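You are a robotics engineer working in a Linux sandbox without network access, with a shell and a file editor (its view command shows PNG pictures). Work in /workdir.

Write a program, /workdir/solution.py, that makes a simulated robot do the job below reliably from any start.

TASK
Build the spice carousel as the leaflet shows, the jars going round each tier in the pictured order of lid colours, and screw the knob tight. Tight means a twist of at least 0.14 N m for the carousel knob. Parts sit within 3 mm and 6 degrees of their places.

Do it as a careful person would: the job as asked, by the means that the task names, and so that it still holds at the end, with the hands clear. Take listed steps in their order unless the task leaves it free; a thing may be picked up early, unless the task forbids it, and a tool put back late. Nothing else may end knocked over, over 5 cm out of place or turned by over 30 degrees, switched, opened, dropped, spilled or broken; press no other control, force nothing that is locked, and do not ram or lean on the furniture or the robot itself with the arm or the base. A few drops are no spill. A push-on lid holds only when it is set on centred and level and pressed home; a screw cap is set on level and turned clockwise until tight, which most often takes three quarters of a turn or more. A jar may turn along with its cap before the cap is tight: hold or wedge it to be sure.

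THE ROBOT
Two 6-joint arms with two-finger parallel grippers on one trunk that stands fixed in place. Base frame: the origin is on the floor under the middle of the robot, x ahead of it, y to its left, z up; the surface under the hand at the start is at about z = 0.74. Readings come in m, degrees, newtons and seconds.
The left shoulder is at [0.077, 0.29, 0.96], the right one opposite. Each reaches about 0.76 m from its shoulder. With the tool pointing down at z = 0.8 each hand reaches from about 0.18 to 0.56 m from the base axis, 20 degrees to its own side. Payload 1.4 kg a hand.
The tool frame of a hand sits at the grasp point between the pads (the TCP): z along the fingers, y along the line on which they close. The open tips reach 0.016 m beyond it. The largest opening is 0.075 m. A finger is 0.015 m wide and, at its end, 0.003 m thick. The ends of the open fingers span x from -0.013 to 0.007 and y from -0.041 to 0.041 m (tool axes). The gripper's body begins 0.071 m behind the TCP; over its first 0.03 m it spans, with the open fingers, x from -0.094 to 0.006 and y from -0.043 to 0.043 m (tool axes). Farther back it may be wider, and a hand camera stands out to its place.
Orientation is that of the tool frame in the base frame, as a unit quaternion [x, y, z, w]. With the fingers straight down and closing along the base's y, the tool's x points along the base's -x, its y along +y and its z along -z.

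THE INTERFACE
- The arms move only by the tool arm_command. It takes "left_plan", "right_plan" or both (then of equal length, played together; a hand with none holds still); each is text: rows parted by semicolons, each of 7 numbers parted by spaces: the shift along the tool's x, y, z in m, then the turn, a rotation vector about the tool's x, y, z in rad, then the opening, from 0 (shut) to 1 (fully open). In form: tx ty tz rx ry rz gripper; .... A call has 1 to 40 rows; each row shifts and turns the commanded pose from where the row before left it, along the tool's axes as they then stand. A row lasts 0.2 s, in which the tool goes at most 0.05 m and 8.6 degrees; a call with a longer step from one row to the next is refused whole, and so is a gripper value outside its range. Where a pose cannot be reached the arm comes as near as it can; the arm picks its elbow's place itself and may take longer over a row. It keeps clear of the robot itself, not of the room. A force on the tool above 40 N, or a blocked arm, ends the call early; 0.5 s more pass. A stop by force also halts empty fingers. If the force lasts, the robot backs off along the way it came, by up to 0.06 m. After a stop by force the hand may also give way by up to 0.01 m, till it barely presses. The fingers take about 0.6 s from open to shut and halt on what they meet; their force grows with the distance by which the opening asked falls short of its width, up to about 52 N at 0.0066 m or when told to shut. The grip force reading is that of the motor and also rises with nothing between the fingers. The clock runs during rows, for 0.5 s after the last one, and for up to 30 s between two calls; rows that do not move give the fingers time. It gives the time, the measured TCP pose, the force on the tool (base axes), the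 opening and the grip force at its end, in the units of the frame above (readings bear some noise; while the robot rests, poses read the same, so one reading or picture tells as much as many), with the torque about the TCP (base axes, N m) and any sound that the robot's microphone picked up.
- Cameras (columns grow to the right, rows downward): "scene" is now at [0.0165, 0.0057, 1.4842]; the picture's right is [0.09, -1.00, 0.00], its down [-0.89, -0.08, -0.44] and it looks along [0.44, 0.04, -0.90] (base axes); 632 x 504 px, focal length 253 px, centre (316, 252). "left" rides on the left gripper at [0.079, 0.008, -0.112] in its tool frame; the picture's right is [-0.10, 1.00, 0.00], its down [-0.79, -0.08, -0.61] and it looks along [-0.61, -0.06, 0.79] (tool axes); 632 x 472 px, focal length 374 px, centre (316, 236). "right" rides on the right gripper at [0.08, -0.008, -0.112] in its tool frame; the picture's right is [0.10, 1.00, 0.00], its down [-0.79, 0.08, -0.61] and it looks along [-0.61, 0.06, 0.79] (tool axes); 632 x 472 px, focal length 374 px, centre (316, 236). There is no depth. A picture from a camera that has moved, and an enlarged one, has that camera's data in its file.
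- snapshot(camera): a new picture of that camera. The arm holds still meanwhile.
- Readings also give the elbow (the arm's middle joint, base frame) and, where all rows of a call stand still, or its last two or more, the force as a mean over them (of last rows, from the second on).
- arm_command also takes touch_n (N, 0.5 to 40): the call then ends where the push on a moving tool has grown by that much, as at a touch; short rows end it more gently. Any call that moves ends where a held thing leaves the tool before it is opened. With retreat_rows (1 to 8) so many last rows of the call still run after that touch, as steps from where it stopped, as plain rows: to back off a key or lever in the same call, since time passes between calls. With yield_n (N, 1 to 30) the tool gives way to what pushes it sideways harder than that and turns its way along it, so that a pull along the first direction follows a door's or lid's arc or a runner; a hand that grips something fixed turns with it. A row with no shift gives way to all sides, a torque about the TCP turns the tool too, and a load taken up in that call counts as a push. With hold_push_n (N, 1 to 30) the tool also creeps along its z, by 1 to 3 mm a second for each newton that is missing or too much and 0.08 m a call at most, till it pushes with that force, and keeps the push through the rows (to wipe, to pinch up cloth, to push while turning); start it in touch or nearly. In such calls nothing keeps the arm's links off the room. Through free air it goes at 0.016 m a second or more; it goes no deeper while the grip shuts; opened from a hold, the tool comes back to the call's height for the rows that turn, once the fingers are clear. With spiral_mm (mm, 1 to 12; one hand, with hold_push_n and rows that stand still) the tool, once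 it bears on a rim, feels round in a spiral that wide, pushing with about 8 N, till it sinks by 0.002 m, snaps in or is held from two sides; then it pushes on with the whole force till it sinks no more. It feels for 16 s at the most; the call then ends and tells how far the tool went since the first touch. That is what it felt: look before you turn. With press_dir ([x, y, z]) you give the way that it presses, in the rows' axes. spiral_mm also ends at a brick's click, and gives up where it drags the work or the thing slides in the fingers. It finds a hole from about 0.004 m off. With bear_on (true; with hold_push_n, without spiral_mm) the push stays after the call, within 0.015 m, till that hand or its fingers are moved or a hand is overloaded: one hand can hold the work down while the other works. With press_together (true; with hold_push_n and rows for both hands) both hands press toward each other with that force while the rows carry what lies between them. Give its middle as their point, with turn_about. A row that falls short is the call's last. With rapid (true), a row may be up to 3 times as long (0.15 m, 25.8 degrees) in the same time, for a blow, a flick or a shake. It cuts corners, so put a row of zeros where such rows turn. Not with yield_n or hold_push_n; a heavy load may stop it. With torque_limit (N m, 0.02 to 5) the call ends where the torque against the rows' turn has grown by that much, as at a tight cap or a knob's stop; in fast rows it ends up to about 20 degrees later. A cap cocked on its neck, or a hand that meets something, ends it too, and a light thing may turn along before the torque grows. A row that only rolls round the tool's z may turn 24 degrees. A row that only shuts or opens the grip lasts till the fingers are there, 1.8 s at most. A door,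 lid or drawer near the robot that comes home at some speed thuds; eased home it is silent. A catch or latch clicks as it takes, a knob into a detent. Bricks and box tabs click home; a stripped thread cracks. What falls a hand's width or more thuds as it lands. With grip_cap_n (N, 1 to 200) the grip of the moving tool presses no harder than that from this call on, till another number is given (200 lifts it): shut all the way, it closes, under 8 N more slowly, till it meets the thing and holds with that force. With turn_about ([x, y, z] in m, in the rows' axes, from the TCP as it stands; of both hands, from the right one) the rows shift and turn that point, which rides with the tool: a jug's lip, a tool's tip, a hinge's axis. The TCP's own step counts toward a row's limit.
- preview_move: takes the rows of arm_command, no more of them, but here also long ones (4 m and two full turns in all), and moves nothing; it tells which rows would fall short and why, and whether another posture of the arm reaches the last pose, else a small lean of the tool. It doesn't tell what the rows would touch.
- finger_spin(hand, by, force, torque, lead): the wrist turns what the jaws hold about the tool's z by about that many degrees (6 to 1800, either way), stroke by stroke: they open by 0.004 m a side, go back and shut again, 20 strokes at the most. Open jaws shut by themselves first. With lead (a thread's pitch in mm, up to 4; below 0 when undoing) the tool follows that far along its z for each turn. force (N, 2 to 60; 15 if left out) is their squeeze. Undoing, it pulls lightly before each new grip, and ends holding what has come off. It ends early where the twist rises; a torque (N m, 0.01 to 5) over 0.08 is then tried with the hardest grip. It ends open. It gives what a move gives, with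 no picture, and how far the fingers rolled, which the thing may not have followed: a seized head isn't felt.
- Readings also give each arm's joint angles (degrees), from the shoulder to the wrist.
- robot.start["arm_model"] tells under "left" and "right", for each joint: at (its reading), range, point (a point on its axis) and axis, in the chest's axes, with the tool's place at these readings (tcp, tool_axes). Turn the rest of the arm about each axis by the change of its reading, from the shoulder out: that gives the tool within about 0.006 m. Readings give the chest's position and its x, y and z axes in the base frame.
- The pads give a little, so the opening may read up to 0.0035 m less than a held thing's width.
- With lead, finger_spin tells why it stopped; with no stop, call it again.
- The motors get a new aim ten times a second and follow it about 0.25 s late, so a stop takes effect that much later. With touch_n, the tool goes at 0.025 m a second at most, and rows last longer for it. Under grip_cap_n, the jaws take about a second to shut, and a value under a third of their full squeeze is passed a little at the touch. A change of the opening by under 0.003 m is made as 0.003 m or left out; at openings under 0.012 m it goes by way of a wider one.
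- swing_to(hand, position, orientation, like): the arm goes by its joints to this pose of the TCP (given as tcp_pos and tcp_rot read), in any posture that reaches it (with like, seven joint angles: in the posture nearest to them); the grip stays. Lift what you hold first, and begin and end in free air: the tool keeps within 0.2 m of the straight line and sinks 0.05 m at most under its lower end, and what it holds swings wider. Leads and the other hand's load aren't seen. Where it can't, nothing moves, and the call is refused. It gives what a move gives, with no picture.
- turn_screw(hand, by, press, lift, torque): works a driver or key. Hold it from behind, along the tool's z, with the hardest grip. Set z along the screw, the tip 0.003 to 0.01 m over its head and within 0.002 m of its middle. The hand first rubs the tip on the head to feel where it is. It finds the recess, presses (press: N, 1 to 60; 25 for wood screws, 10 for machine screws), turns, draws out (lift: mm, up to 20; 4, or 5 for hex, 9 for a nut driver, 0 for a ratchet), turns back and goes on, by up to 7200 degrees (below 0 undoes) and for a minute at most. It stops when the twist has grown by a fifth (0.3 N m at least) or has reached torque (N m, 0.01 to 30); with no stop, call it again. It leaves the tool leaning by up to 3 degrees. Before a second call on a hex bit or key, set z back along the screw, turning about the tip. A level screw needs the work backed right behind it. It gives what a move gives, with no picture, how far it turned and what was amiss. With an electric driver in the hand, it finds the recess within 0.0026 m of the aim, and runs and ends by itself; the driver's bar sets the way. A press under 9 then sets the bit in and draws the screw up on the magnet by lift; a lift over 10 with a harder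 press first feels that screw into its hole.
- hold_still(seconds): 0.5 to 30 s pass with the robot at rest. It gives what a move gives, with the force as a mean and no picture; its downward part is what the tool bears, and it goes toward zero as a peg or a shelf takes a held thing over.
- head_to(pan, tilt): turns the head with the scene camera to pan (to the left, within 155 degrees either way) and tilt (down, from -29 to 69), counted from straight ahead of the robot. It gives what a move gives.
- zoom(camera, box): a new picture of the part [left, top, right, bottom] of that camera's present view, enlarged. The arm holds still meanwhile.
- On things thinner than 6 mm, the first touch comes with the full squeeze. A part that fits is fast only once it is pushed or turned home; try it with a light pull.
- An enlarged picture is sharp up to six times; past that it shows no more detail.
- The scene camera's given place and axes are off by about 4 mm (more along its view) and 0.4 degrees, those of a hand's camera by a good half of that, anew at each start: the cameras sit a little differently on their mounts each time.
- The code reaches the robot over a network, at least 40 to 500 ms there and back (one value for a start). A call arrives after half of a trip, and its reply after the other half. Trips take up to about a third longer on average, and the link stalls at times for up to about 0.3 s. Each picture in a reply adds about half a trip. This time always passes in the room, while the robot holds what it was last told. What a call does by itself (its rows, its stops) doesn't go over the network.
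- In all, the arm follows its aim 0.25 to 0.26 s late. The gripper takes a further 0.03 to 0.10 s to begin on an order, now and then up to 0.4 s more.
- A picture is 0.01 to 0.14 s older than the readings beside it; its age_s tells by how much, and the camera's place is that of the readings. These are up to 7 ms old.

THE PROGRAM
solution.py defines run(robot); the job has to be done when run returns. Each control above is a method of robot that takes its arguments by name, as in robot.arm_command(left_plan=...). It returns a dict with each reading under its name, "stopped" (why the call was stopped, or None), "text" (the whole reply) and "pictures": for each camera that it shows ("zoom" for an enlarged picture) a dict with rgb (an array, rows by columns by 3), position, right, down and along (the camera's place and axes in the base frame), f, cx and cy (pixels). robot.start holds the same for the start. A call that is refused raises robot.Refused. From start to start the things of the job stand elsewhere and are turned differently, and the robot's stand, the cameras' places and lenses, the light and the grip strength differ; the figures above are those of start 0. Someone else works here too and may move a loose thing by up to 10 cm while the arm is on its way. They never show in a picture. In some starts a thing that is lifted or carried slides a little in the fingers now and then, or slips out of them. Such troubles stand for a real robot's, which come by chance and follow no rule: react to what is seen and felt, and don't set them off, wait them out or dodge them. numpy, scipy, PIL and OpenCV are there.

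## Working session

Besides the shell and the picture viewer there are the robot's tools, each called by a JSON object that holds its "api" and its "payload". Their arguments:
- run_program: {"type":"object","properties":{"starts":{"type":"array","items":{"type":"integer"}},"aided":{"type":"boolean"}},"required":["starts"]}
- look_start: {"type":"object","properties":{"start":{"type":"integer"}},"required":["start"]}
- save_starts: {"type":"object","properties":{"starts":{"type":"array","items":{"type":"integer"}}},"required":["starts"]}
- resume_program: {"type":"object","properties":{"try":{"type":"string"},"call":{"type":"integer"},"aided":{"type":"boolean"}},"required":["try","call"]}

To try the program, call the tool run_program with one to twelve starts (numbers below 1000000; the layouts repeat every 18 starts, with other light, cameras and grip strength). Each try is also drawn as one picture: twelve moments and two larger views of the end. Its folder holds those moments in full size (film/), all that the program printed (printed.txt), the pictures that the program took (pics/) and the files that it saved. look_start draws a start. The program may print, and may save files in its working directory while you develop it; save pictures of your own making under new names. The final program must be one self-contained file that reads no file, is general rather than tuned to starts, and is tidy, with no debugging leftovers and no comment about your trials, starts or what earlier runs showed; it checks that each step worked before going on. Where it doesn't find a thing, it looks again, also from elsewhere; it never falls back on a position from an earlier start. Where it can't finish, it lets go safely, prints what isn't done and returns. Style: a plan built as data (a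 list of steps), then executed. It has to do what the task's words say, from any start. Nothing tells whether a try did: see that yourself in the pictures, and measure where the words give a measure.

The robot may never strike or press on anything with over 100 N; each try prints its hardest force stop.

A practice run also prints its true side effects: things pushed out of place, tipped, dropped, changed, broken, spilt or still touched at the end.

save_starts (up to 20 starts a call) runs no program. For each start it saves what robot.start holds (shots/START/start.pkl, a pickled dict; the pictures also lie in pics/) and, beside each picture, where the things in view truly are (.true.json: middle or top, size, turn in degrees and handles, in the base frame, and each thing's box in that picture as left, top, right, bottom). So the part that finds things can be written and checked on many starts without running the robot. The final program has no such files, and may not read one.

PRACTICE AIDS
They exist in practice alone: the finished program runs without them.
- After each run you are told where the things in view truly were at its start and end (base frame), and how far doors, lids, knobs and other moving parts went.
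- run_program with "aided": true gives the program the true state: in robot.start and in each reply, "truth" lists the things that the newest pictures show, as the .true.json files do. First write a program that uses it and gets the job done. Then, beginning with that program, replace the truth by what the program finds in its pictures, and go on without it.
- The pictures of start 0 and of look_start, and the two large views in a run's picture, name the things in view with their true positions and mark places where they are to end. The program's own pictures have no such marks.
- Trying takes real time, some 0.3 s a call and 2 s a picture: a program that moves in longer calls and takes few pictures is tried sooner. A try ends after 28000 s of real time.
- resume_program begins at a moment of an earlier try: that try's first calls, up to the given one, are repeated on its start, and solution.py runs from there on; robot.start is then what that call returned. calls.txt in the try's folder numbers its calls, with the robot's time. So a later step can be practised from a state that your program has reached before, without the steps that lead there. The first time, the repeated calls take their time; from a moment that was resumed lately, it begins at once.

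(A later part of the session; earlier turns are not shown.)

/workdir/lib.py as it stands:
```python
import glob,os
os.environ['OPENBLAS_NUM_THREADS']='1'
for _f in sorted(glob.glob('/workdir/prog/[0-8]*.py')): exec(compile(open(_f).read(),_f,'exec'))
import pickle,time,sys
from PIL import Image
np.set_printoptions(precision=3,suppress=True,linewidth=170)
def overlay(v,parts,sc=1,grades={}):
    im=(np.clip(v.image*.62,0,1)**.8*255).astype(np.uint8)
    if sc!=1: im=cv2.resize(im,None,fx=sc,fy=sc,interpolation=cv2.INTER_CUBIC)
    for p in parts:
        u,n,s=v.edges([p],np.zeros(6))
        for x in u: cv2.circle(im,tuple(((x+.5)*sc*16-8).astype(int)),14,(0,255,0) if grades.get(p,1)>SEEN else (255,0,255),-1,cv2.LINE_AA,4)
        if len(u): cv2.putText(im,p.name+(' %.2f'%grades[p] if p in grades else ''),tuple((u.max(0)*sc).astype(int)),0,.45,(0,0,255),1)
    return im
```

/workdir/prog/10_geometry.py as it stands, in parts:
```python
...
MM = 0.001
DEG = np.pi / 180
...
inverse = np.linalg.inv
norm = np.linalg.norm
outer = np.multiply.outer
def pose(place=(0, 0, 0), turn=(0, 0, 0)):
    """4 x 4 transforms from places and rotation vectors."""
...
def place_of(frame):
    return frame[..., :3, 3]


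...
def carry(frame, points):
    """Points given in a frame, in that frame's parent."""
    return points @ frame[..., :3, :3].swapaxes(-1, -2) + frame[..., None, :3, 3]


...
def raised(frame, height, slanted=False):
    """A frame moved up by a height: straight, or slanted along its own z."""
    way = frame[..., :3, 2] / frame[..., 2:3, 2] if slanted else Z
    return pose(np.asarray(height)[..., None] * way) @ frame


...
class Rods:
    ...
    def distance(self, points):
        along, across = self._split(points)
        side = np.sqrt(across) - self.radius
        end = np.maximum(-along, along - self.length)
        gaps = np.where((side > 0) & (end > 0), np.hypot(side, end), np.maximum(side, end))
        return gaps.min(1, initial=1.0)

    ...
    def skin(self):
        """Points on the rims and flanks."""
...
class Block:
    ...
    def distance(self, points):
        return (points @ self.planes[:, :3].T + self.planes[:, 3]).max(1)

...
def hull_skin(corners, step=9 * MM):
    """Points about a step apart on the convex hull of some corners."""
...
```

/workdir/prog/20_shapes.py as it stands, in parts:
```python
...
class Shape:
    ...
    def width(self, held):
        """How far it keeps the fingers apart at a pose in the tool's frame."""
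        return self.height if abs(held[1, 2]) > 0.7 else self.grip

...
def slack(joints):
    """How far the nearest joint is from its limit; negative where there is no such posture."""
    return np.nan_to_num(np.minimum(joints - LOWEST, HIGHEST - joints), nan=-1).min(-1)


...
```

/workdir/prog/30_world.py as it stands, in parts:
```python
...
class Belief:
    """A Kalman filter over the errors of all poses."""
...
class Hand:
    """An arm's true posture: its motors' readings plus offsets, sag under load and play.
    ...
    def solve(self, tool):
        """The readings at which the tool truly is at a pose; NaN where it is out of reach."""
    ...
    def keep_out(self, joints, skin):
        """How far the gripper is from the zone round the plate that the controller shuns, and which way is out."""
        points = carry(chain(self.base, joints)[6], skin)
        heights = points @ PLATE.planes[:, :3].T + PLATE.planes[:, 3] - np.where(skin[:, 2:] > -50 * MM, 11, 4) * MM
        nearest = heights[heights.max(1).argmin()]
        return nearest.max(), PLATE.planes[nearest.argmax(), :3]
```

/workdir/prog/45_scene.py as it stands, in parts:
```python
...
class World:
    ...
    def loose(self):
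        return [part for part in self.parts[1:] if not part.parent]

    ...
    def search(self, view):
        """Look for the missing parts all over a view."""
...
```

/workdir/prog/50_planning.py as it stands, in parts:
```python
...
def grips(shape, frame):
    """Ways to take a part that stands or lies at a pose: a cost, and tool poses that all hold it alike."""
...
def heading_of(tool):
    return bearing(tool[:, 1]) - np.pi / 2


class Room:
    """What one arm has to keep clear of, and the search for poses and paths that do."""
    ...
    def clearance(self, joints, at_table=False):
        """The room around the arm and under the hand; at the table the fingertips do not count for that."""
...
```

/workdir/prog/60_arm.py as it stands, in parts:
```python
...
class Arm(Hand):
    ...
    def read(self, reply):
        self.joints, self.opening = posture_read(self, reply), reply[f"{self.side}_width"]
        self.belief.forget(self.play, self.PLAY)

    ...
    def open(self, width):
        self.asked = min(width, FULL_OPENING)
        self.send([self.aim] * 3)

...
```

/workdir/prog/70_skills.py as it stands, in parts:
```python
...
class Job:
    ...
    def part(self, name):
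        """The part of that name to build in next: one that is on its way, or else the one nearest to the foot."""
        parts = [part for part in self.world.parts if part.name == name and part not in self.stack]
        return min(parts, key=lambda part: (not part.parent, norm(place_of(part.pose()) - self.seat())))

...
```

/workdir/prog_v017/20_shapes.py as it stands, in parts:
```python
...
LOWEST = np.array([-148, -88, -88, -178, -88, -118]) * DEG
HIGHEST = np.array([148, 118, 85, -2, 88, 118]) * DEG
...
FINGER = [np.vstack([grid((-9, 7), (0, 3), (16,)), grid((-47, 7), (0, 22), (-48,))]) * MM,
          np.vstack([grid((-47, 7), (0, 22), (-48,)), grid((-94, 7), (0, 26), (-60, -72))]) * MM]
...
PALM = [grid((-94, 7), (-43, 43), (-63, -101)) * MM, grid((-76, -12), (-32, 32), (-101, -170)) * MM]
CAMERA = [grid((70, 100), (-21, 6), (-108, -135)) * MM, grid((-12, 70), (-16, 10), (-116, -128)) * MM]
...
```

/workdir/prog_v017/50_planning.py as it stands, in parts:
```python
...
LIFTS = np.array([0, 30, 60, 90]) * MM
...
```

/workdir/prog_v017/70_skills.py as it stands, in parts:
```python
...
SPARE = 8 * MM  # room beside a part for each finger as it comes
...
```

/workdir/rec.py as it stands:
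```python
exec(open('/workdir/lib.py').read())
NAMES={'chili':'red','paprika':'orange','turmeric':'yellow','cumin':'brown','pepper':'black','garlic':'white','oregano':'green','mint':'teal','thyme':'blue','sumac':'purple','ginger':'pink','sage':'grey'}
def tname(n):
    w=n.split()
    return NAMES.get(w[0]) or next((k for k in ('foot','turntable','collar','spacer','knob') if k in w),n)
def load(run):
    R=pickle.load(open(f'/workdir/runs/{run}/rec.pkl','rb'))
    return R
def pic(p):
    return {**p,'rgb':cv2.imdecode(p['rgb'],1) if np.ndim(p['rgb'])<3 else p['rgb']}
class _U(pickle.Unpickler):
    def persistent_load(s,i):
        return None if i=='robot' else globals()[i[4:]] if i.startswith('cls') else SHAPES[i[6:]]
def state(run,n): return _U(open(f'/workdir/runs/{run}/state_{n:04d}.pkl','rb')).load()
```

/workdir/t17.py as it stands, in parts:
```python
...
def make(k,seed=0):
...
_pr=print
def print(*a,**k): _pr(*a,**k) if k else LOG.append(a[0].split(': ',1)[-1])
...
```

```bash
cd /workdir; cat > t44.py <<'EOF'
exec(open('t17.py').read().split("if __name__")[0])
def why(k,seed,name,n=5):
    job=make(k,seed);w=job.world;p=job.part(name);_pr(k,name,place_of(p.pose()))
    for a in job.arms:
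        out=[]
        for cost,tools in grips(p.shape,p.pose()):
            room=Room(w,a,p.shape.width(inverse(tools[0])@p.pose())+2*SPARE,but=w.loose())
            for T in tools:
              for sl in (False,True):
                J=a.solve(raised(T,LIFTS[:2],sl));s=slack(J).min()
                if s>-5*DEG:
                    g=np.min([room.clearance(j,True) for j in J],0);ko=[a.keep_out(j,room.gripper)[0]/MM for j in J]
                    sk=carry(T,room.skin);d=room.distance(sk);i=d.argmin()
                    out.append((min(g.min()/MM,s/DEG),'%s sl%d c%.2f tilt %3.0f head %4.0f slack %4.1f j%d gap %5.1f under %5.1f keep %5.1f %5.1f skin %5.1f tool %s'%(a.side[0],sl,cost,np.arcsin(-T[2,0])/DEG,heading_of(T)/DEG,s/DEG,np.minimum(J-LOWEST,HIGHEST-J).min(0).argmin(),*(g/MM),*ko,d[i]/MM,(room.skin[i]/MM).round())))
        [_pr('  ',o[1]) for o in sorted(out,reverse=True)[:n]]
if __name__=='__main__':
    why(1,0,'knob');why(6,1,'purple',3)
EOF
python3 t44.py; grep -l "out of reach" runs/*/calls.txt runs/*/dev.txt 2>/dev/null | head; ls exp dev
```

```text
1 knob [ 0.191 -0.225  0.752]
   l sl1 c1.15 tilt -40 head   22 slack 11.1 j2 gap   1.2 under   7.1 keep  -1.8   3.0 skin   9.2 tool [  7.  51. -22.]
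   l sl1 c1.11 tilt -35 head   22 slack 16.2 j2 gap  -1.1 under  17.2 keep  -4.1  -0.7 skin   6.9 tool [  7.  51. -22.]
   l sl1 c1.19 tilt -45 head   22 slack  2.4 j2 gap   3.4 under  -3.0 keep   0.4   7.3 skin  11.4 tool [  7.  51. -22.]
   l sl1 c1.08 tilt -30 head   22 slack 19.6 j2 gap  -3.3 under  27.3 keep  -6.3  -3.0 skin   4.7 tool [  7.  51. -22.]
   l sl1 c1.06 tilt -25 head   22 slack 21.9 j2 gap  -4.2 under  37.3 keep  -7.2  -4.3 skin   3.8 tool [  7.  51. -27.]
   r sl1 c1.15 tilt -40 head   22 slack 22.6 j3 gap   1.2 under   7.1 keep  -1.8   3.0 skin   9.2 tool [  7.  51. -22.]
   r sl1 c1.11 tilt -35 head   22 slack 27.9 j3 gap  -1.1 under  17.2 keep  -4.1  -0.7 skin   6.9 tool [  7.  51. -22.]
   r sl1 c1.19 tilt -45 head   22 slack 17.1 j3 gap   3.4 under  -3.0 keep   0.4   7.3 skin  11.4 tool [  7.  51. -22.]
   r sl1 c1.08 tilt -30 head   22 slack 33.1 j3 gap  -3.3 under  27.3 keep  -6.3  -3.0 skin   4.7 tool [  7.  51. -22.]
   r sl1 c1.06 tilt -25 head   22 slack 38.1 j3 gap  -4.2 under  37.3 keep  -7.2  -4.3 skin   3.8 tool [  7.  51. -27.]
6 purple [0.189 0.232 0.74 ]
   l sl1 c0.09 tilt  -5 head   -0 slack 26.1 j2 gap   1.1 under  98.4 keep  -1.6   0.9 skin   1.1 tool [ 100.   21. -108.]
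   l sl0 c0.09 tilt  -5 head   -0 slack 26.1 j2 gap   1.1 under  98.4 keep  -1.6  -1.7 skin   1.1 tool [ 100.   21. -108.]
   l sl1 c0.15 tilt -10 head   -0 slack 30.1 j2 gap   1.0 under  94.7 keep  -2.0   3.2 skin   8.8 tool [ 100.   21. -108.]
   r sl1 c0.67 tilt -35 head  -30 slack  5.9 j2 gap  -5.5 under  55.5 keep  -8.5   6.6 skin   0.7 tool [  7. -31.  16.]
   r sl1 c0.31 tilt -20 head  -30 slack -0.1 j2 gap  -5.6 under  84.3 keep  -8.6  -0.3 skin   2.5 tool [  7. -31.  16.]
   r sl1 c0.54 tilt -30 head  -30 slack  5.5 j2 gap  -5.6 under  65.3 keep  -8.6   3.9 skin   1.0 tool [  7. -31.  16.]
runs/013_start0/dev.txt
runs/017_start5/dev.txt
runs/019_start5/dev.txt
dev:
spy.py
x1.py
x2.py
x3.py
x4.py
x5.py
x6.py
x7.py

exp:
e1.py
e2.py
e3.py
e4.py
e5.py
e6.py
things7.pkl
```

```bash
cd /workdir; cat dev/x2.py dev/x3.py; grep -v "view\|belief" runs/014_start0/dev.txt | cut -c1-200 | head -60
```

```text
def experiment(robot):
    job = Job(robot); w=job.world
    job.prepare()
    for arm in job.arms:
        job.give_way(arm)
        for i,part in enumerate(w.parts[1:]):
            if part.name=='knob' or place_of(part.pose())[1]*arm.sign<-0.1: continue
            room = Room(w, arm, part.shape.grip + 2 * SPARE, but=[part])
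            grip=upright_grip(part.shape,[20,0,30,10,-15][i%5]*DEG)
            st=room.stance(standing_tools(grip, place_of(part.pose())))
            if st.tool is None: continue
            _S['part']=part
            target=lambda: standing_tools(grip, place_of(part.pose()), heading_of(st.tool))
            arm.asked = part.shape.grip + 2 * SPARE
            try:
                arm.travel(arm.posture(raised(target(), st.lift)));job.look(arm)
                arm.glide(raised(target(), 12 * MM));job.look(arm)
                arm.droop*=0
                for rows in (16,32):
                    arm.settle(raised(target(), 8 * MM),rows=rows,free=False);job.look(arm)
                arm.glide(raised(target(), st.lift));job.look(arm)
            except Trouble as e: say('TROUBLE',e)
def experiment(robot):
    job = Job(robot); w=job.world; rnd=np.random.default_rng(1); out=[]
    for arm in job.arms:
        arm.follow(np.array([arm.joints, np.r_[arm.joints[0], arm.parked[1:]], arm.parked]), 0.03)
        arm.anchor(arm.parked)
    arm=job.arms[0]
    T0=pose((.33,.2,.98))@tool_turn(0,10*DEG);q=solve_joints(arm.base,T0)
    arm.follow(np.array([arm.joints,q]),.03);arm.anchor(q)
    n=0
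    while n<160:
        T=pose((rnd.uniform(.17,.2),rnd.uniform(-.05,.5),rnd.uniform(.755,.80)))@tool_turn(rnd.uniform(-170,170)*DEG,rnd.uniform(-25,40)*DEG)
        sk=arm.skin(.055);way=np.array([1,0,0.]) if n%2 else np.array([0,0,1.])
        if not n%2: T[0,3]+=rnd.uniform(0,.05)
        Ts=pose(outer(np.arange(0.2,-0.03,-.002),way))@T
        d=np.array([PLATE.distance(carry(t,sk)).min() for t in Ts])
        i=np.argmax(d<.03)
        if d.min()>-.004 or i==0: continue
        Ts=Ts[i:i+28];
        if len(Ts)<20 or slack(solve_joints(arm.base,Ts)).min()<3*DEG: continue
        up=raised(Ts[0],.1);qa=solve_joints(arm.base,up)
        if slack(qa)<3*DEG: continue
        lead=chain(arm.base,np.linspace(q,qa,8))[:,6]
        Ts=np.vstack([lead,Ts]);st=inverse(Ts[:-1])@Ts[1:];st=np.c_[place_of(st),turn_of(st)]
        r=robot.preview_move(left_plan=';'.join(' '.join('%.6f'%x for x in (*s,.055/.075)) for s in st))
        out.append((Ts[1:],r['text']));n+=1
        if n<4: say(r)
    pickle.dump(out,open('keep.pkl','wb'))
    # settle statistics with a fresh anchor
    for i in range(10):
        T=pose((rnd.uniform(.3,.55),rnd.uniform(0,.3),rnd.uniform(.95,1.0)))@tool_turn(rnd.uniform(-40,0)*DEG,rnd.uniform(15,30)*DEG);q=solve_joints(arm.base,T)
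        if slack(q)<4*DEG: continue
        arm.follow(np.array([arm.joints,q]),.03);arm.band=arm.BAND.copy();arm.anchor(q);say('anchored',(arm.joints-q)/DEG)
        for rows,hi,lo in ((16,1.55,.7),(32,1.5,.5),(32,1.3,.7),(24,1.4,.4)):
            arm.follow(np.array([arm.joints,q+rnd.normal(0,1,6)*DEG]),.03,free=False);arm.anchor(q)
            shake=np.linspace(hi,lo,rows)*np.resize([1,1,-1,-1],rows)
            arm.send([*(q+outer(shake,arm.SHAKE*arm.band)),q],rapid=True);say('STAT',rows,hi,lo,*((arm.joints-q)/DEG).round(2))
#1 6.7s arm_command {'left_plan': 30} F[0.4, -2.8, -3.6] T[-0.03, 0.04, 0.04] w75.1 g0 
      follow left q [ 71.87 -10.59  11.32  -7.45  -0.01  -0.11] err [-0.13 -0.59  1.32  0.55 -0.01 -0.11] mm [-1.91 -7.17 -3.34] band [0.44 1.1  1.   0.8  0.75 0.75]
#2 7.5s swing_to {'hand': 'left'} F[-0.1, -3.5, -2.8] T[-0.01, 0.01, 0.02] w75.1 g0 
#3 14.6s arm_command {'right_plan': 32} F[-0.3, 0.9, 0.1] T[-0.02, 0.04, -0.05] w75.1 g0 
      follow right q [-71.74 -10.69  10.21  -7.81  -0.52  -0.01] err [ 0.26 -0.69  0.21  0.19 -0.52 -0.01] mm [-1.26  2.12  1.43] band [0.48 1.1  1.   0.8  0.75 0.75]
#4 15.4s swing_to {'hand': 'right'} F[-0.2, 1.5, -0.1] T[-0.02, 0.05, 0.01] w75.1 g0 
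#5 19.7s arm_command {'left_plan': 18} F[0.2, -0.1, 2.0] T[0.01, 0.01, -0.01] w75.1 g0 
      follow left q [-19.27   3.93   9.51 -22.72   3.34  19.16] err [ 0.1   0.21 -0.31  0.26  0.04  0.07] mm [0.45 0.44 0.35] band [0.47 1.04 1.   0.88 0.75 0.73]
#6 20.5s swing_to {'hand': 'left'} F[1.0, -0.7, 0.6] T[-0.01, 0.0, -0.04] w75.1 g0 
{'stopped': None, 'text': 'every row is in reach', 'every row is in reach': '', 'truth': [{'name': 'carousel foot', 'centre': [0.38, -0.02, 0.834], 'size': [0.152, 0.152, 0.187], 'yaw': -90.0, 'tilt':
{'stopped': None, 'text': "left hand would fall short: row 21, 22, 23, 24, 25, 26, 27, 28, 29, 30, 31, 32, 33, 34, 35 (row 21: the arm would meet the robot's body; short by 0.005 m and 0.0 degrees; no
{'stopped': None, 'text': 'every row is in reach', 'every row is in reach': '', 'truth': [{'name': 'carousel foot', 'centre': [0.38, -0.02, 0.834], 'size': [0.152, 0.152, 0.187], 'yaw': -90.0, 'tilt':
#167 49.8s arm_command {'left_plan': 7} F[1.3, 0.2, 1.0] T[0.0, 0.04, 0.05] w75.1 g0 
      follow left q [-25.73   0.25  10.73 -33.13   5.89  14.08] err [ 0.16  0.06  0.06  0.32 -0.02  0.17] mm [-1.05  1.29 -0.93] band [0.51 1.04 1.   0.98 0.75 0.73]
#168 50.6s swing_to {'hand': 'left'} F[1.5, -0.8, 0.3] T[-0.04, 0.03, 0.01] w75.1 g0 
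anchored [ 0.15  0.03  0.1   0.3  -0.02  0.17]
#169 52.3s arm_command {'left_plan': 5} F[-0.3, 0.4, 0.1] T[-0.01, 0.04, 0.02] w75.1 g0 
      follow left q [-27.39   0.77  10.78 -33.08   5.42  13.28] err [0.01 0.35 0.07 0.28 0.08 0.23] mm [-0.98  0.65 -2.43] band [0.4  1.1  1.   0.8  0.75 0.75]
#170 53.1s swing_to {'hand': 'left'} F[0.7, -1.2, -0.1] T[-0.01, 0.03, -0.02] w75.1 g0 
#171 57.2s arm_command {'left_plan': 17, 'rapid': True} F[0.8, -0.9, 1.3] T[-0.03, 0.03, 0.01] w75.1 g0 
STAT 16 1.55 0.7 -0.02 0.03 0.13 0.14 -0.01 0.02
#172 58.8s arm_command {'left_plan': 5} F[0.4, -0.6, 0.2] T[-0.01, 0.0, 0.03] w75.1 g0 
      follow left q [-25.19   1.51   9.99 -33.21   5.9   13.68] err [-0.13  0.33  0.41 -0.32  0.13  0.13] mm [-0.23 -0.41 -3.63] band [0.4  1.1  1.   0.8  0.75 0.75]
#173 59.7s swing_to {'hand': 'left'} F[2.3, -0.6, 0.8] T[0.02, -0.01, -0.02] w75.1 g0 
#174 66.9s arm_command {'left_plan': 33, 'rapid': True} F[1.2, 0.2, -0.8] T[0.01, -0.01, -0.02] w75.1 g0 
STAT 32 1.5 0.5 -0.02 0.27 0.13 0.06 -0.02 -0.02
#175 68.6s arm_command {'left_plan': 5} F[-0.1, -0.3, -0.4] T[0.0, -0.01, 0.02] w75.1 g0 
      follow left q [-25.46   0.29  10.31 -33.36   3.99  13.41] err [-0.28  0.13  0.16  0.01  0.04  0.06] mm [-1.18 -1.15 -1.59] band [0.4  1.1  1.   0.8  0.75 0.75]
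#176 69.5s swing_to {'hand': 'left'} F[-0.2, 0.0, -1.0] T[-0.08, 0.04, -0.02] w75.1 g0 
#177 76.7s arm_command {'left_plan': 33, 'rapid': True} F[-0.5, 0.1, -0.3] T[-0.04, 0.02, 0.01] w75.1 g0 
STAT 32 1.3 0.7 -0.02 0.11 0.22 -0.06 -0.11 0.02
#178 78.4s arm_command {'left_plan': 5} F[-1.3, 0.8, -0.1] T[-0.02, 0.02, -0.02] w75.1 g0 
      follow left q [-26.18  -1.    10.88 -33.22   5.18  13.82] err [ 0.12  0.19  0.01 -0.06 -0.16  0.07] mm [ 0.41  0.01 -1.01] band [0.4  1.1  1.   0.8  0.75 0.75]
#179 79.2s swing_to {'hand': 'left'} F[-1.9, 1.3, -0.9] T[-0.03, 0.05, 0.02] w75.1 g0 
#180 84.9s arm_command {'left_plan': 25, 'rapid': True} F[-0.3, 0.3, -0.1] T[-0.03, 0.03, -0.02] w75.1 g0 
STAT 24 1.4 0.4 -0.15 0.11 0.25 -0.01 -0.02 -0.02
#181 87.3s arm_command {'left_plan': 9} F[1.0, -0.5, 1.1] T[0.0, 0.05, -0.04] w75.1 g0 
      follow left q [-36.89  21.3   -8.41 -35.62  14.9   31.13] err [ 0.14  0.1   0.09  0.15 -0.18 -0.29] mm [-0.45  1.26 -1.47] band [0.44 1.07 1.03 0.8  0.8  0.84]
#182 88.2s swing_to {'hand': 'left'} F[1.1, -0.4, 1.5] T[0.04, 0.04, -0.01] w75.1 g0 
anchored [ 0.15  0.1   0.1   0.14 -0.21 -0.29]
#183 89.8s arm_command {'left_plan': 5} F[2.4, -1.6, 1.3] T[0.04, 0.03, -0.04] w75.1 g0 
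      follow left q [-36.92  21.18  -9.07 -35.87  13.98  33.12] err [ 0.13  0.74  0.18  0.2  -0.07 -0.33] mm [-0.57  1.67 -6.57] band [0.4  1.1  1.   0.8  0.75 0.75]
#184 90.7s swing_to {'hand': 'left'} F[1.5, -0.6, 0.8] T[-0.07, 0.04, 0.0] w75.1 g0 
#185 94.7s arm_command {'left_plan': 17, 'rapid': True} F[-0.4, 1.0, -0.6] T[-0.03, 0.04, 0.01] w75.1 g0 
STAT 16 1.55 0.7 0.05 0.14 0.12 0.08 -0.08 0.12
#186 96.4s arm_command {'left_plan': 5} F[-0.5, -0.2, 1.1] T[-0.02, -0.02, 0.04] w75.1 g0 
      follow left q [-37.35  21.4   -8.42 -35.38  14.62  30.3 ] err [ 0.25 -0.18 -0.1  -0.26 -0.07  0.18] mm [2.09 0.31 2.06] band [0.4  1.1  1.   0.8  0.75 0.75]
#187 97.2s swing_to {'hand': 'left'} F[-0.7, 0.5, -0.7] T[0.0, 0.0, -0.04] w75.1 g0 
#188 104.5s arm_command {'left_plan': 33, 'rapid': True} F[2.0, -0.6, 0.9] T[0.02, 0.04, 0.0] w75.1 g0 
STAT 32 1.5 0.5 -0.09 0.11 0.16 0.21 0.01 -0.02
#189 106.2s arm_command {'left_plan': 5} F[2.7, -1.7, 0.9] T[0.04, 0.01, 0.0] w75.1 g0 
      follow left q [-35.44  21.39  -8.41 -35.51  16.09  32.1 ] err [-0.04  0.27 -0.02  0.05 -0.25 -0.09] mm [-0.61 -0.8  -1.94] band [0.4  1.1  1.   0.8  0.75 0.75]
#190 107.0s swing_to {'hand': 'left'} F[0.2, 0.4, 0.1] T[0.03, -0.02, 0.07] w75.1 g0 
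#191 114.3s arm_command {'left_plan': 33, 'rapid': True} F[1.1, -0.8, 0.9] T[-0.02, -0.02, -0.01] w75.1 g0 
STAT 32 1.3 0.7 0.1 0.11 0.09 0.25 -0.12 0.06
#192 116.0s arm_command {'left_plan': 5} F[1.1, -0.8, 1.6] T[0.0, 0.01, 0.02] w75.1 g0 
      follow left q [-35.93  21.89  -8.5  -35.4   14.4   29.7 ] err [-0.07 -0.13 -0.16  0.11  0.07  0.22] mm [-0.03 -0.51  1.66] band [0.4  1.1  1.   0.8  0.75 0.75]
#193 116.8s swing_to {'hand': 'left'} F[1.8, -0.6, 0.6] T[0.01, 0.04, -0.04] w75.1 g0 
#194 122.5s arm_command {'left_plan': 25, 'rapid': True} F[0.3, 0.7, -0.5] T[-0.04, -0.04, 0.03] w75.1 g0 
STAT 24 1.4 0.4 0.03 0.59 0.07 0.28 -0.05 -0.05
```

```bash
cd /workdir; cat > t45.py <<'EOF'
exec(open('rec.py').read())
import re
K=pickle.load(open('runs/014_start0/keep.pkl','rb'));h=Hand(Belief(),'left');sk=h.skin(.055);rows=[]
for n,(Ts,t) in enumerate(K):
    m=re.search(r'\(row (\d+): ([^;]*); short by ([\d.]+) m and ([\d.]+)',t)
    i=int(m[1])-1 if m else len(Ts)-1
    if m and i<8: continue
    way=place_of(Ts[-2])-place_of(Ts[-1]);way/=norm(way)
    T=pose(way*float(m[3]) if m else 0*way)@Ts[i];P=carry(T,sk)
    dx=P[:,0]-.164;dz=np.maximum(.79-P[:,2],P[:,2]-.862);d=np.where((dx>0)&(dz>0),np.hypot(dx,dz),np.maximum(dx,dz));j=(d-np.where(sk[:,2]>-.05,.007,0)).argmin()
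    rows.append((bool(m),sk[j,2],'%s %s d%5.1f at x%6.1f z%6.1f tool %s tilt %3.0f head %4.0f sh %s'%('hit ' if m else 'free','xz'[way[2]>.5],d[j]/MM,P[j,0]/MM,P[j,2]/MM,(sk[j]/MM).round(),np.arcsin(-T[2,0])/DEG,heading_of(T)/DEG,m and m[3])))
print(len(rows),sum(r[0] for r in rows))
for r in sorted(rows,key=lambda r:-r[1]):
    if r[1]>-.075: print(r[2])
EOF
python3 t45.py | head -70
```

```text
Traceback (most recent call last):
  File "/workdir/t45.py", line 11, in <module>
    rows.append((bool(m),sk[j,2],'%s %s d%5.1f at x%6.1f z%6.1f tool %s tilt %3.0f head %4.0f sh %s'%('hit ' if m else 'free','xz'[way[2]>.5],d[j]/MM,P[j,0]/MM,P[j,2]/MM,(sk[j]/MM).round(),np.arcsin(-T[2,0])/DEG,heading_of(T)/DEG,m and m[3])))
                                                                                                                              ~~~~^^^^^^^^^^^
TypeError: string indices must be integers, not 'numpy.bool'
```

```bash
cd /workdir; sed -i "s/'xz'\[way\[2\]>.5\]/'xz'[int(way[2]>.5)]/" t45.py; python3 t45.py | head -64
```

```text
148 105
hit  z d -1.6 at x 162.2 z 860.4 tool [ 7. 30. 16.] tilt   9 head -269 sh 0.005
hit  z d -0.5 at x 163.5 z 859.3 tool [  7. -30.  16.] tilt  24 head  -73 sh 0.004
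hit  z d  1.2 at x 165.2 z 860.4 tool [ -9. -30.  16.] tilt  -6 head -122 sh 0.005
hit  z d  6.0 at x 170.0 z 859.5 tool [ 7. 30. 16.] tilt   9 head   54 sh 0.004
hit  z d -1.2 at x 161.7 z 860.8 tool [ 4. 28. 16.] tilt  -6 head   62 sh 0.003
hit  z d  5.2 at x 163.1 z 867.2 tool [  7. -30.  16.] tilt   5 head  -43 sh 0.004
hit  z d -1.9 at x 155.7 z 860.1 tool [  7. -28.  16.] tilt   6 head  -70 sh 0.003
free z d 23.7 at x 187.7 z 844.8 tool [  7. -33.   7.] tilt  -1 head  -18 sh None
hit  x d  1.5 at x 165.5 z 789.7 tool [  7. -33.   7.] tilt -25 head  -23 sh 0.004
hit  z d  5.5 at x 167.7 z 866.1 tool [  7. -33.   7.] tilt  23 head  -62 sh 0.005
hit  z d  7.6 at x 170.2 z 866.4 tool [  7. -33.   7.] tilt  -2 head  -65 sh 0.004
hit  z d  1.4 at x 165.4 z 859.6 tool [  7. -33.   7.] tilt  29 head  -18 sh 0.004
hit  z d  4.6 at x 168.6 z 861.7 tool [-14. -33.   7.] tilt   8 head -117 sh 0.003
free z d 18.1 at x 182.1 z 846.1 tool [  7. -33.   7.] tilt   1 head  -25 sh None
hit  z d  7.5 at x 171.5 z 861.3 tool [ 7. 33.  7.] tilt   2 head   74 sh 0.004
hit  z d  2.5 at x 166.5 z 858.3 tool [  7. -33.   3.] tilt  21 head  -28 sh 0.003
hit  z d  4.4 at x 168.2 z 863.3 tool [-17.  33.   3.] tilt   3 head -237 sh 0.004
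hit  z d  7.7 at x 169.3 z 867.6 tool [-17.  33.   3.] tilt -25 head -200 sh 0.005
hit  z d  1.3 at x 165.3 z 858.8 tool [-17.  33.   3.] tilt  -5 head -197 sh 0.004
hit  z d  2.8 at x 166.8 z 860.3 tool [-17. -33.   3.] tilt   5 head -141 sh 0.005
free z d  9.5 at x 173.5 z 861.9 tool [-11.  37.  -5.] tilt  17 head -258 sh None
hit  z d  4.0 at x 168.0 z 862.3 tool [ 7. 32. -5.] tilt  24 head   41 sh 0.004
hit  z d  5.7 at x 169.7 z 862.7 tool [ 7. 32. -5.] tilt  30 head   71 sh 0.004
free z d 11.6 at x 175.6 z 859.1 tool [ 7. 32. -5.] tilt   5 head   57 sh None
hit  z d  6.4 at x 170.0 z 864.3 tool [ 7. 32. -5.] tilt   8 head   46 sh 0.004
hit  z d  2.7 at x 163.9 z 864.7 tool [-24. -32. -10.] tilt -14 head -154 sh 0.004
free z d  5.4 at x 167.1 z 866.4 tool [-18.  39. -14.] tilt  -3 head -255 sh None
free z d 11.0 at x 174.0 z 866.6 tool [-18. -39. -14.] tilt  -2 head -101 sh None
free z d 11.8 at x 175.2 z 865.6 tool [-18. -39. -14.] tilt  -4 head  -96 sh None
free z d 11.2 at x 174.5 z 865.9 tool [  7. -32. -14.] tilt  20 head  -61 sh None
free z d  2.4 at x 165.8 z 863.6 tool [-27. -32. -14.] tilt -10 head -154 sh None
free z d 10.4 at x 171.2 z 869.5 tool [-18. -39. -14.] tilt   7 head -111 sh None
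free z d  7.2 at x 170.4 z 865.3 tool [  7.  32. -14.] tilt  12 head   33 sh None
free z d 21.9 at x 185.6 z 865.6 tool [-18. -39. -14.] tilt  37 head -113 sh None
free z d  5.9 at x 169.3 z 864.6 tool [-32. -42. -22.] tilt  -8 head -168 sh None
hit  x d  1.1 at x 165.1 z 796.1 tool [  7.  42. -22.] tilt -15 head   11 sh 0.003
free z d 10.3 at x 167.8 z 871.6 tool [  7.  42. -22.] tilt  27 head   76 sh None
free z d 14.4 at x 178.2 z 864.2 tool [-32.  42. -22.] tilt  -5 head -250 sh None
free z d  9.9 at x 171.8 z 868.2 tool [  7. -42. -22.] tilt  35 head  -55 sh None
free z d 17.3 at x 176.0 z 874.5 tool [  7.  42. -22.] tilt  13 head   46 sh None
free z d 15.2 at x 173.8 z 873.7 tool [  7.  42. -22.] tilt  13 head   42 sh None
free z d  3.9 at x 167.8 z 863.0 tool [-32.  42. -22.] tilt -12 head -204 sh None
free z d 17.2 at x 176.5 z 873.8 tool [  7. -42. -22.] tilt  21 head  -20 sh None
free z d 12.9 at x 168.9 z 874.0 tool [  7. -42. -22.] tilt  20 head  -69 sh None
free z d 14.1 at x 177.0 z 867.4 tool [  7.  42. -27.] tilt  25 head   14 sh None
free z d 14.8 at x 178.7 z 863.0 tool [-34. -42. -27.] tilt -10 head -108 sh None
hit  x d -5.0 at x 159.0 z 797.7 tool [  7.  41. -35.] tilt -16 head    4 sh 0.004
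free z d  9.4 at x 172.6 z 865.9 tool [-39. -41. -35.] tilt   0 head -151 sh None
free z d 19.5 at x 183.0 z 866.4 tool [  7.  41. -35.] tilt  14 head   25 sh None
free z d 14.3 at x 176.8 z 868.3 tool [-39. -41. -35.] tilt   8 head -150 sh None
hit  z d  8.8 at x 169.1 z 869.2 tool [-39. -41. -35.] tilt -19 head -144 sh 0.004
hit  x d 13.1 at x 177.1 z 815.8 tool [  7.  50. -48.] tilt  18 head   77 sh 0.005
hit  z d-17.9 at x 146.1 z 815.5 tool [  7.  50. -48.] tilt   9 head   66 sh 0.004
hit  x d 12.8 at x 176.8 z 830.5 tool [  7. -50. -48.] tilt  -8 head  -81 sh 0.003
hit  x d 12.8 at x 176.8 z 830.4 tool [  7. -50. -48.] tilt -18 head  -85 sh 0.003
hit  z d 12.1 at x 171.3 z 871.7 tool [-47. -50. -48.] tilt   8 head -137 sh 0.004
hit  x d  4.1 at x 168.1 z 836.3 tool [  7. -50. -48.] tilt  -7 head  -24 sh 0.005
hit  x d 13.6 at x 177.6 z 837.9 tool [  7. -50. -48.] tilt  -3 head  -88 sh 0.004
hit  x d 15.0 at x 179.0 z 800.7 tool [  7. -50. -48.] tilt  32 head  -80 sh 0.005
hit  x d  7.7 at x 171.7 z 821.2 tool [  7.  50. -48.] tilt -21 head   55 sh 0.003
hit  x d  8.5 at x 172.5 z 844.6 tool [  7.  50. -48.] tilt   7 head   48 sh 0.005
hit  x d  6.1 at x 170.1 z 844.3 tool [  7.  50. -48.] tilt -12 head   40 sh 0.004
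hit  x d 12.0 at x 176.0 z 840.3 tool [  7. -50. -48.] tilt   9 head  -58 sh 0.003
```

```bash
cd /workdir; cat > t46.py <<'EOF'
exec(open('rec.py').read())
import re
K=pickle.load(open('runs/014_start0/keep.pkl','rb'));h=Hand(Belief(),'left')
sk=np.vstack([hull_skin(c*(1,s,1),3*MM)+s*.0275*Y for c in FINGER for s in(1,-1)]+[hull_skin(c*(1,-1,1),4*MM) for c in PALM+CAMERA])
def dist(P,lo):
    dx=P[:,0]-.164;dz=np.maximum(lo-P[:,2],P[:,2]-.862);return np.where((dx>0)&(dz>0),np.hypot(dx,dz),np.maximum(dx,dz))
for n,(Ts,t) in enumerate(K):
    m=re.search(r'\(row (\d+): ([^;]*); short by ([\d.]+) m and ([\d.]+)',t)
    i=int(m[1])-1 if m else len(Ts)-1
    way=place_of(Ts[-2])-place_of(Ts[-1]);way/=norm(way)
    if m and i<8 or way[2]>.5: continue
    T=pose(way*float(m[3]) if m else 0*way)@Ts[i];P=carry(T,sk);D=[dist(P,lo) for lo in(.79,.81,.83,.85)];j=D[0].argmin();j2=D[2].argmin()
    if sk[j,2]>-.105: print('hit ' if m else 'free',np.array([d.min()/MM for d in D]).round(),(sk[j]/MM).round(),(sk[j2]/MM).round(),'y %.0f z %.0f t%.0f h%.0f'%(T[1,3]/MM,T[2,3]/MM,np.arcsin(-T[2,0])/DEG,heading_of(T)/DEG))
EOF
python3 t46.py
```

```text
hit  [ 8.  8.  8. 13.] [  7.  54. -72.] [  7.  54. -72.] y 298 z 772 t18 h77
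hit  [ 9.  9. 13. 19.] [-94. -54. -72.] [-76. -54. -72.] y -8 z 777 t-16 h-98
hit  [10. 10. 10. 10.] [-75. -54. -60.] [-75. -54. -60.] y 53 z 773 t30 h-91
hit  [1. 1. 1. 1.] [-84.  54. -60.] [-84.  54. -60.] y 417 z 782 t16 h-256
hit  [-5. -1.  3.  9.] [  7.  44. -35.] [  7.  54. -68.] y 474 z 762 t-16 h4
hit  [9. 9. 9. 9.] [  7. -54. -60.] [  7. -54. -60.] y 1 z 782 t-8 h-81
hit  [ 9. 12. 18. 26.] [-94. -54. -72.] [ -94.  -43. -101.] y -14 z 757 t-16 h-98
hit  [9. 9. 9. 9.] [-62. -51. -52.] [-62. -51. -52.] y -30 z 792 t29 h-152
hit  [9. 9. 9. 9.] [  7. -54. -60.] [  7. -54. -60.] y 162 z 783 t-18 h-85
hit  [10. 10. 10. 10.] [-63. -51. -53.] [-63. -51. -53.] y 143 z 799 t15 h-112
hit  [ 0.  4.  8. 13.] [  7.  38. -17.] [  7.  51. -55.] y 93 z 773 t-15 h11
hit  [ 2.  2.  5. 13.] [ -94.  -43. -101.] [ -94.  -43. -101.] y 68 z 763 t-20 h-146
hit  [ 2.  7. 13. 19.] [  7. -32.   7.] [  7. -44. -32.] y 238 z 794 t-25 h-23
hit  [4. 4. 4. 4.] [  7. -54. -60.] [  7. -54. -60.] y 195 z 788 t-7 h-24
hit  [5. 5. 5. 5.] [-94. -54. -60.] [-94. -54. -60.] y -31 z 757 t31 h-155
hit  [5. 5. 5. 5.] [-94. -54. -60.] [-94. -54. -60.] y 11 z 775 t10 h-133
hit  [4. 4. 4. 5.] [-94. -54. -72.] [-94. -54. -72.] y 198 z 797 t-15 h-146
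hit  [ 8.  8. 14. 17.] [-94. -54. -72.] [-94. -54. -72.] y 178 z 757 t-6 h-108
hit  [ 7.  7.  7. 15.] [-94. -54. -72.] [-94. -54. -72.] y 306 z 767 t-1 h-104
hit  [10. 10. 10. 10.] [  7. -54. -60.] [  7. -54. -60.] y -29 z 790 t-3 h-88
hit  [ 8. 10. 16. 23.] [-94.  54. -72.] [-33.  54. -72.] y 214 z 770 t-21 h-263
hit  [ 9.  9. 11. 16.] [  7. -54. -72.] [ -3. -54. -72.] y 217 z 764 t32 h-80
hit  [ 7.  7.  7. 11.] [  7.  54. -60.] [  7.  54. -60.] y 248 z 774 t-21 h55
hit  [4. 4. 4. 4.] [  7.  54. -65.] [  7.  54. -65.] y -38 z 798 t7 h48
hit  [6. 6. 6. 6.] [  7.  54. -60.] [  7.  54. -60.] y -18 z 796 t-12 h40
hit  [-3. -3. -3. -3.] [-68.  50. -53.] [-68.  50. -53.] y 445 z 797 t7 h-224
hit  [7. 7. 7. 7.] [  7. -54. -72.] [  7. -54. -72.] y -34 z 794 t9 h-58
hit  [ 7.  7.  7. 10.] [  7.  54. -60.] [  7.  54. -60.] y 254 z 773 t-10 h54
hit  [ 7.  7.  7. 14.] [-94. -54. -72.] [-94. -54. -72.] y -48 z 785 t-15 h-114
hit  [3. 3. 3. 3.] [  7. -54. -60.] [  7. -54. -60.] y 474 z 795 t-2 h-48
hit  [8. 8. 8. 8.] [-62. -51. -52.] [-62. -51. -52.] y 253 z 791 t29 h-105
hit  [4. 4. 4. 4.] [-94. -54. -60.] [-94. -54. -60.] y -10 z 785 t13 h-152
hit  [9. 9. 9. 9.] [  7.  54. -60.] [  7.  54. -60.] y 261 z 788 t-25 h64
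hit  [ 8.  8.  9. 12.] [-94. -54. -72.] [-94. -54. -72.] y 173 z 793 t-22 h-119
hit  [ 4. 11. 16. 23.] [-94.  54. -72.] [ -94.   43. -101.] y 276 z 764 t-23 h-257
free [3. 3. 3. 3.] [  7. -54. -72.] [  7. -54. -72.] y -45 z 791 t5 h-48
hit  [ 7.  7. 12. 14.] [-94. -54. -72.] [ -94.  -43. -101.] y 275 z 762 t-11 h-123
hit  [5. 5. 5. 5.] [  7.  54. -72.] [  7.  54. -72.] y 312 z 785 t13 h59
hit  [ 8.  8.  8. 10.] [-94. -54. -72.] [-94. -54. -72.] y 76 z 775 t-3 h-112
hit  [ 9.  9.  9. 16.] [-94. -54. -72.] [-94. -54. -72.] y 320 z 790 t-18 h-97
hit  [9. 9. 9. 9.] [  7. -54. -68.] [  7. -54. -68.] y 133 z 795 t11 h-88
hit  [-14. -14. -14.  -6.] [  7.  50. -48.] [  7.  50. -48.] y 414 z 798 t4 h16
hit  [7. 7. 7. 9.] [  7. -54. -72.] [  7. -54. -72.] y 94 z 777 t16 h-69
hit  [ 8.  8.  8. 10.] [  7. -54. -72.] [  7. -54. -72.] y 84 z 782 t32 h-83
```

```bash
cd /workdir; cat > t46.py <<'EOF'
exec(open('rec.py').read())
import re
K=pickle.load(open('runs/014_start0/keep.pkl','rb'));h=Hand(Belief(),'left')
F=np.vstack([hull_skin(c*(1,s,1),9*MM)+s*.0275*Y for c in FINGER for s in(1,-1)]);B=np.vstack([hull_skin(c*(1,-1,1),9*MM) for c in PALM+CAMERA])
D=[]
for n,(Ts,t) in enumerate(K):
    m=re.search(r'\(row (\d+): ([^;]*); short by ([\d.]+) m and ([\d.]+)',t)
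    i=int(m[1])-1 if m else len(Ts)-1
    way=place_of(Ts[-2])-place_of(Ts[-1]);way/=norm(way)
    if m and i<8 or Ts[i][1,3]>.36: continue
    D.append((bool(m),pose(way*float(m[3]) if m else 0*way)@Ts[i],way[2]>.5))
for lo in (.79,.805,.82):
  for a in (0,.004,.007):
    sk=np.vstack([F+outer(np.sign(F[:,1])*a*((.016-F[:,2])/.064).clip(0,1),Y),B]);R={}
    for hit,T,v in D:
        P=carry(T,sk);d=np.maximum(P[:,0]-.164,np.maximum(lo-P[:,2],P[:,2]-.862));j=d.argmin()
        R.setdefault(('hit' if hit else 'free','tip' if sk[j,2]>-.04 else 'base' if j<len(F) else 'cam' if sk[j,0]>.03 else 'palm'),[]).append(d[j]/MM)
    print(lo,a,*['%s %s n%d %s'%(*k,len(v),np.percentile(v,(0,50,90,100)).round()) for k,v in sorted(R.items()) if k[0]=='hit'],sep=' | ')
EOF
python3 t46.py
```

```text
0.79 | 0 | hit base n37 [ 3.  8.  9. 10.] | hit cam n27 [-9. -5.  0.  4.] | hit palm n1 [2. 2. 2. 2.] | hit tip n18 [-2.  3.  6.  7.]
0.79 | 0.004 | hit base n38 [ 0.  4.  6. 10.] | hit cam n26 [-9. -5. -0.  1.] | hit palm n1 [2. 2. 2. 2.] | hit tip n18 [-2.  2.  6.  7.]
0.79 | 0.007 | hit base n39 [-3.  1.  3.  9.] | hit cam n26 [-9. -5. -0.  1.] | hit tip n18 [-2.  2.  6.  7.]
0.805 | 0 | hit base n37 [ 3.  8.  9. 10.] | hit cam n27 [-8. -4.  0.  4.] | hit palm n1 [2. 2. 2. 2.] | hit tip n18 [-2.  4.  6.  7.]
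0.805 | 0.004 | hit base n38 [ 1.  4.  6. 10.] | hit cam n26 [-8. -4. -0.  1.] | hit palm n1 [2. 2. 2. 2.] | hit tip n18 [-2.  3.  6.  7.]
0.805 | 0.007 | hit base n38 [-1.  2.  4.  9.] | hit cam n26 [-8. -4. -0.  1.] | hit palm n1 [2. 2. 2. 2.] | hit tip n18 [-2.  3.  6.  7.]
0.82 | 0 | hit base n37 [ 3.  8. 10. 13.] | hit cam n27 [-8. -1.  2.  4.] | hit palm n2 [ 2.  7. 11. 12.] | hit tip n17 [-2.  4.  7. 10.]
0.82 | 0.004 | hit base n39 [ 1.  4.  7. 10.] | hit cam n26 [-8. -2.  1.  4.] | hit palm n1 [2. 2. 2. 2.] | hit tip n17 [-2.  3.  6.  9.]
0.82 | 0.007 | hit base n39 [-1.  2.  6.  9.] | hit cam n26 [-8. -2.  1.  4.] | hit palm n1 [2. 2. 2. 2.] | hit tip n17 [-2.  2.  6.  8.]
```

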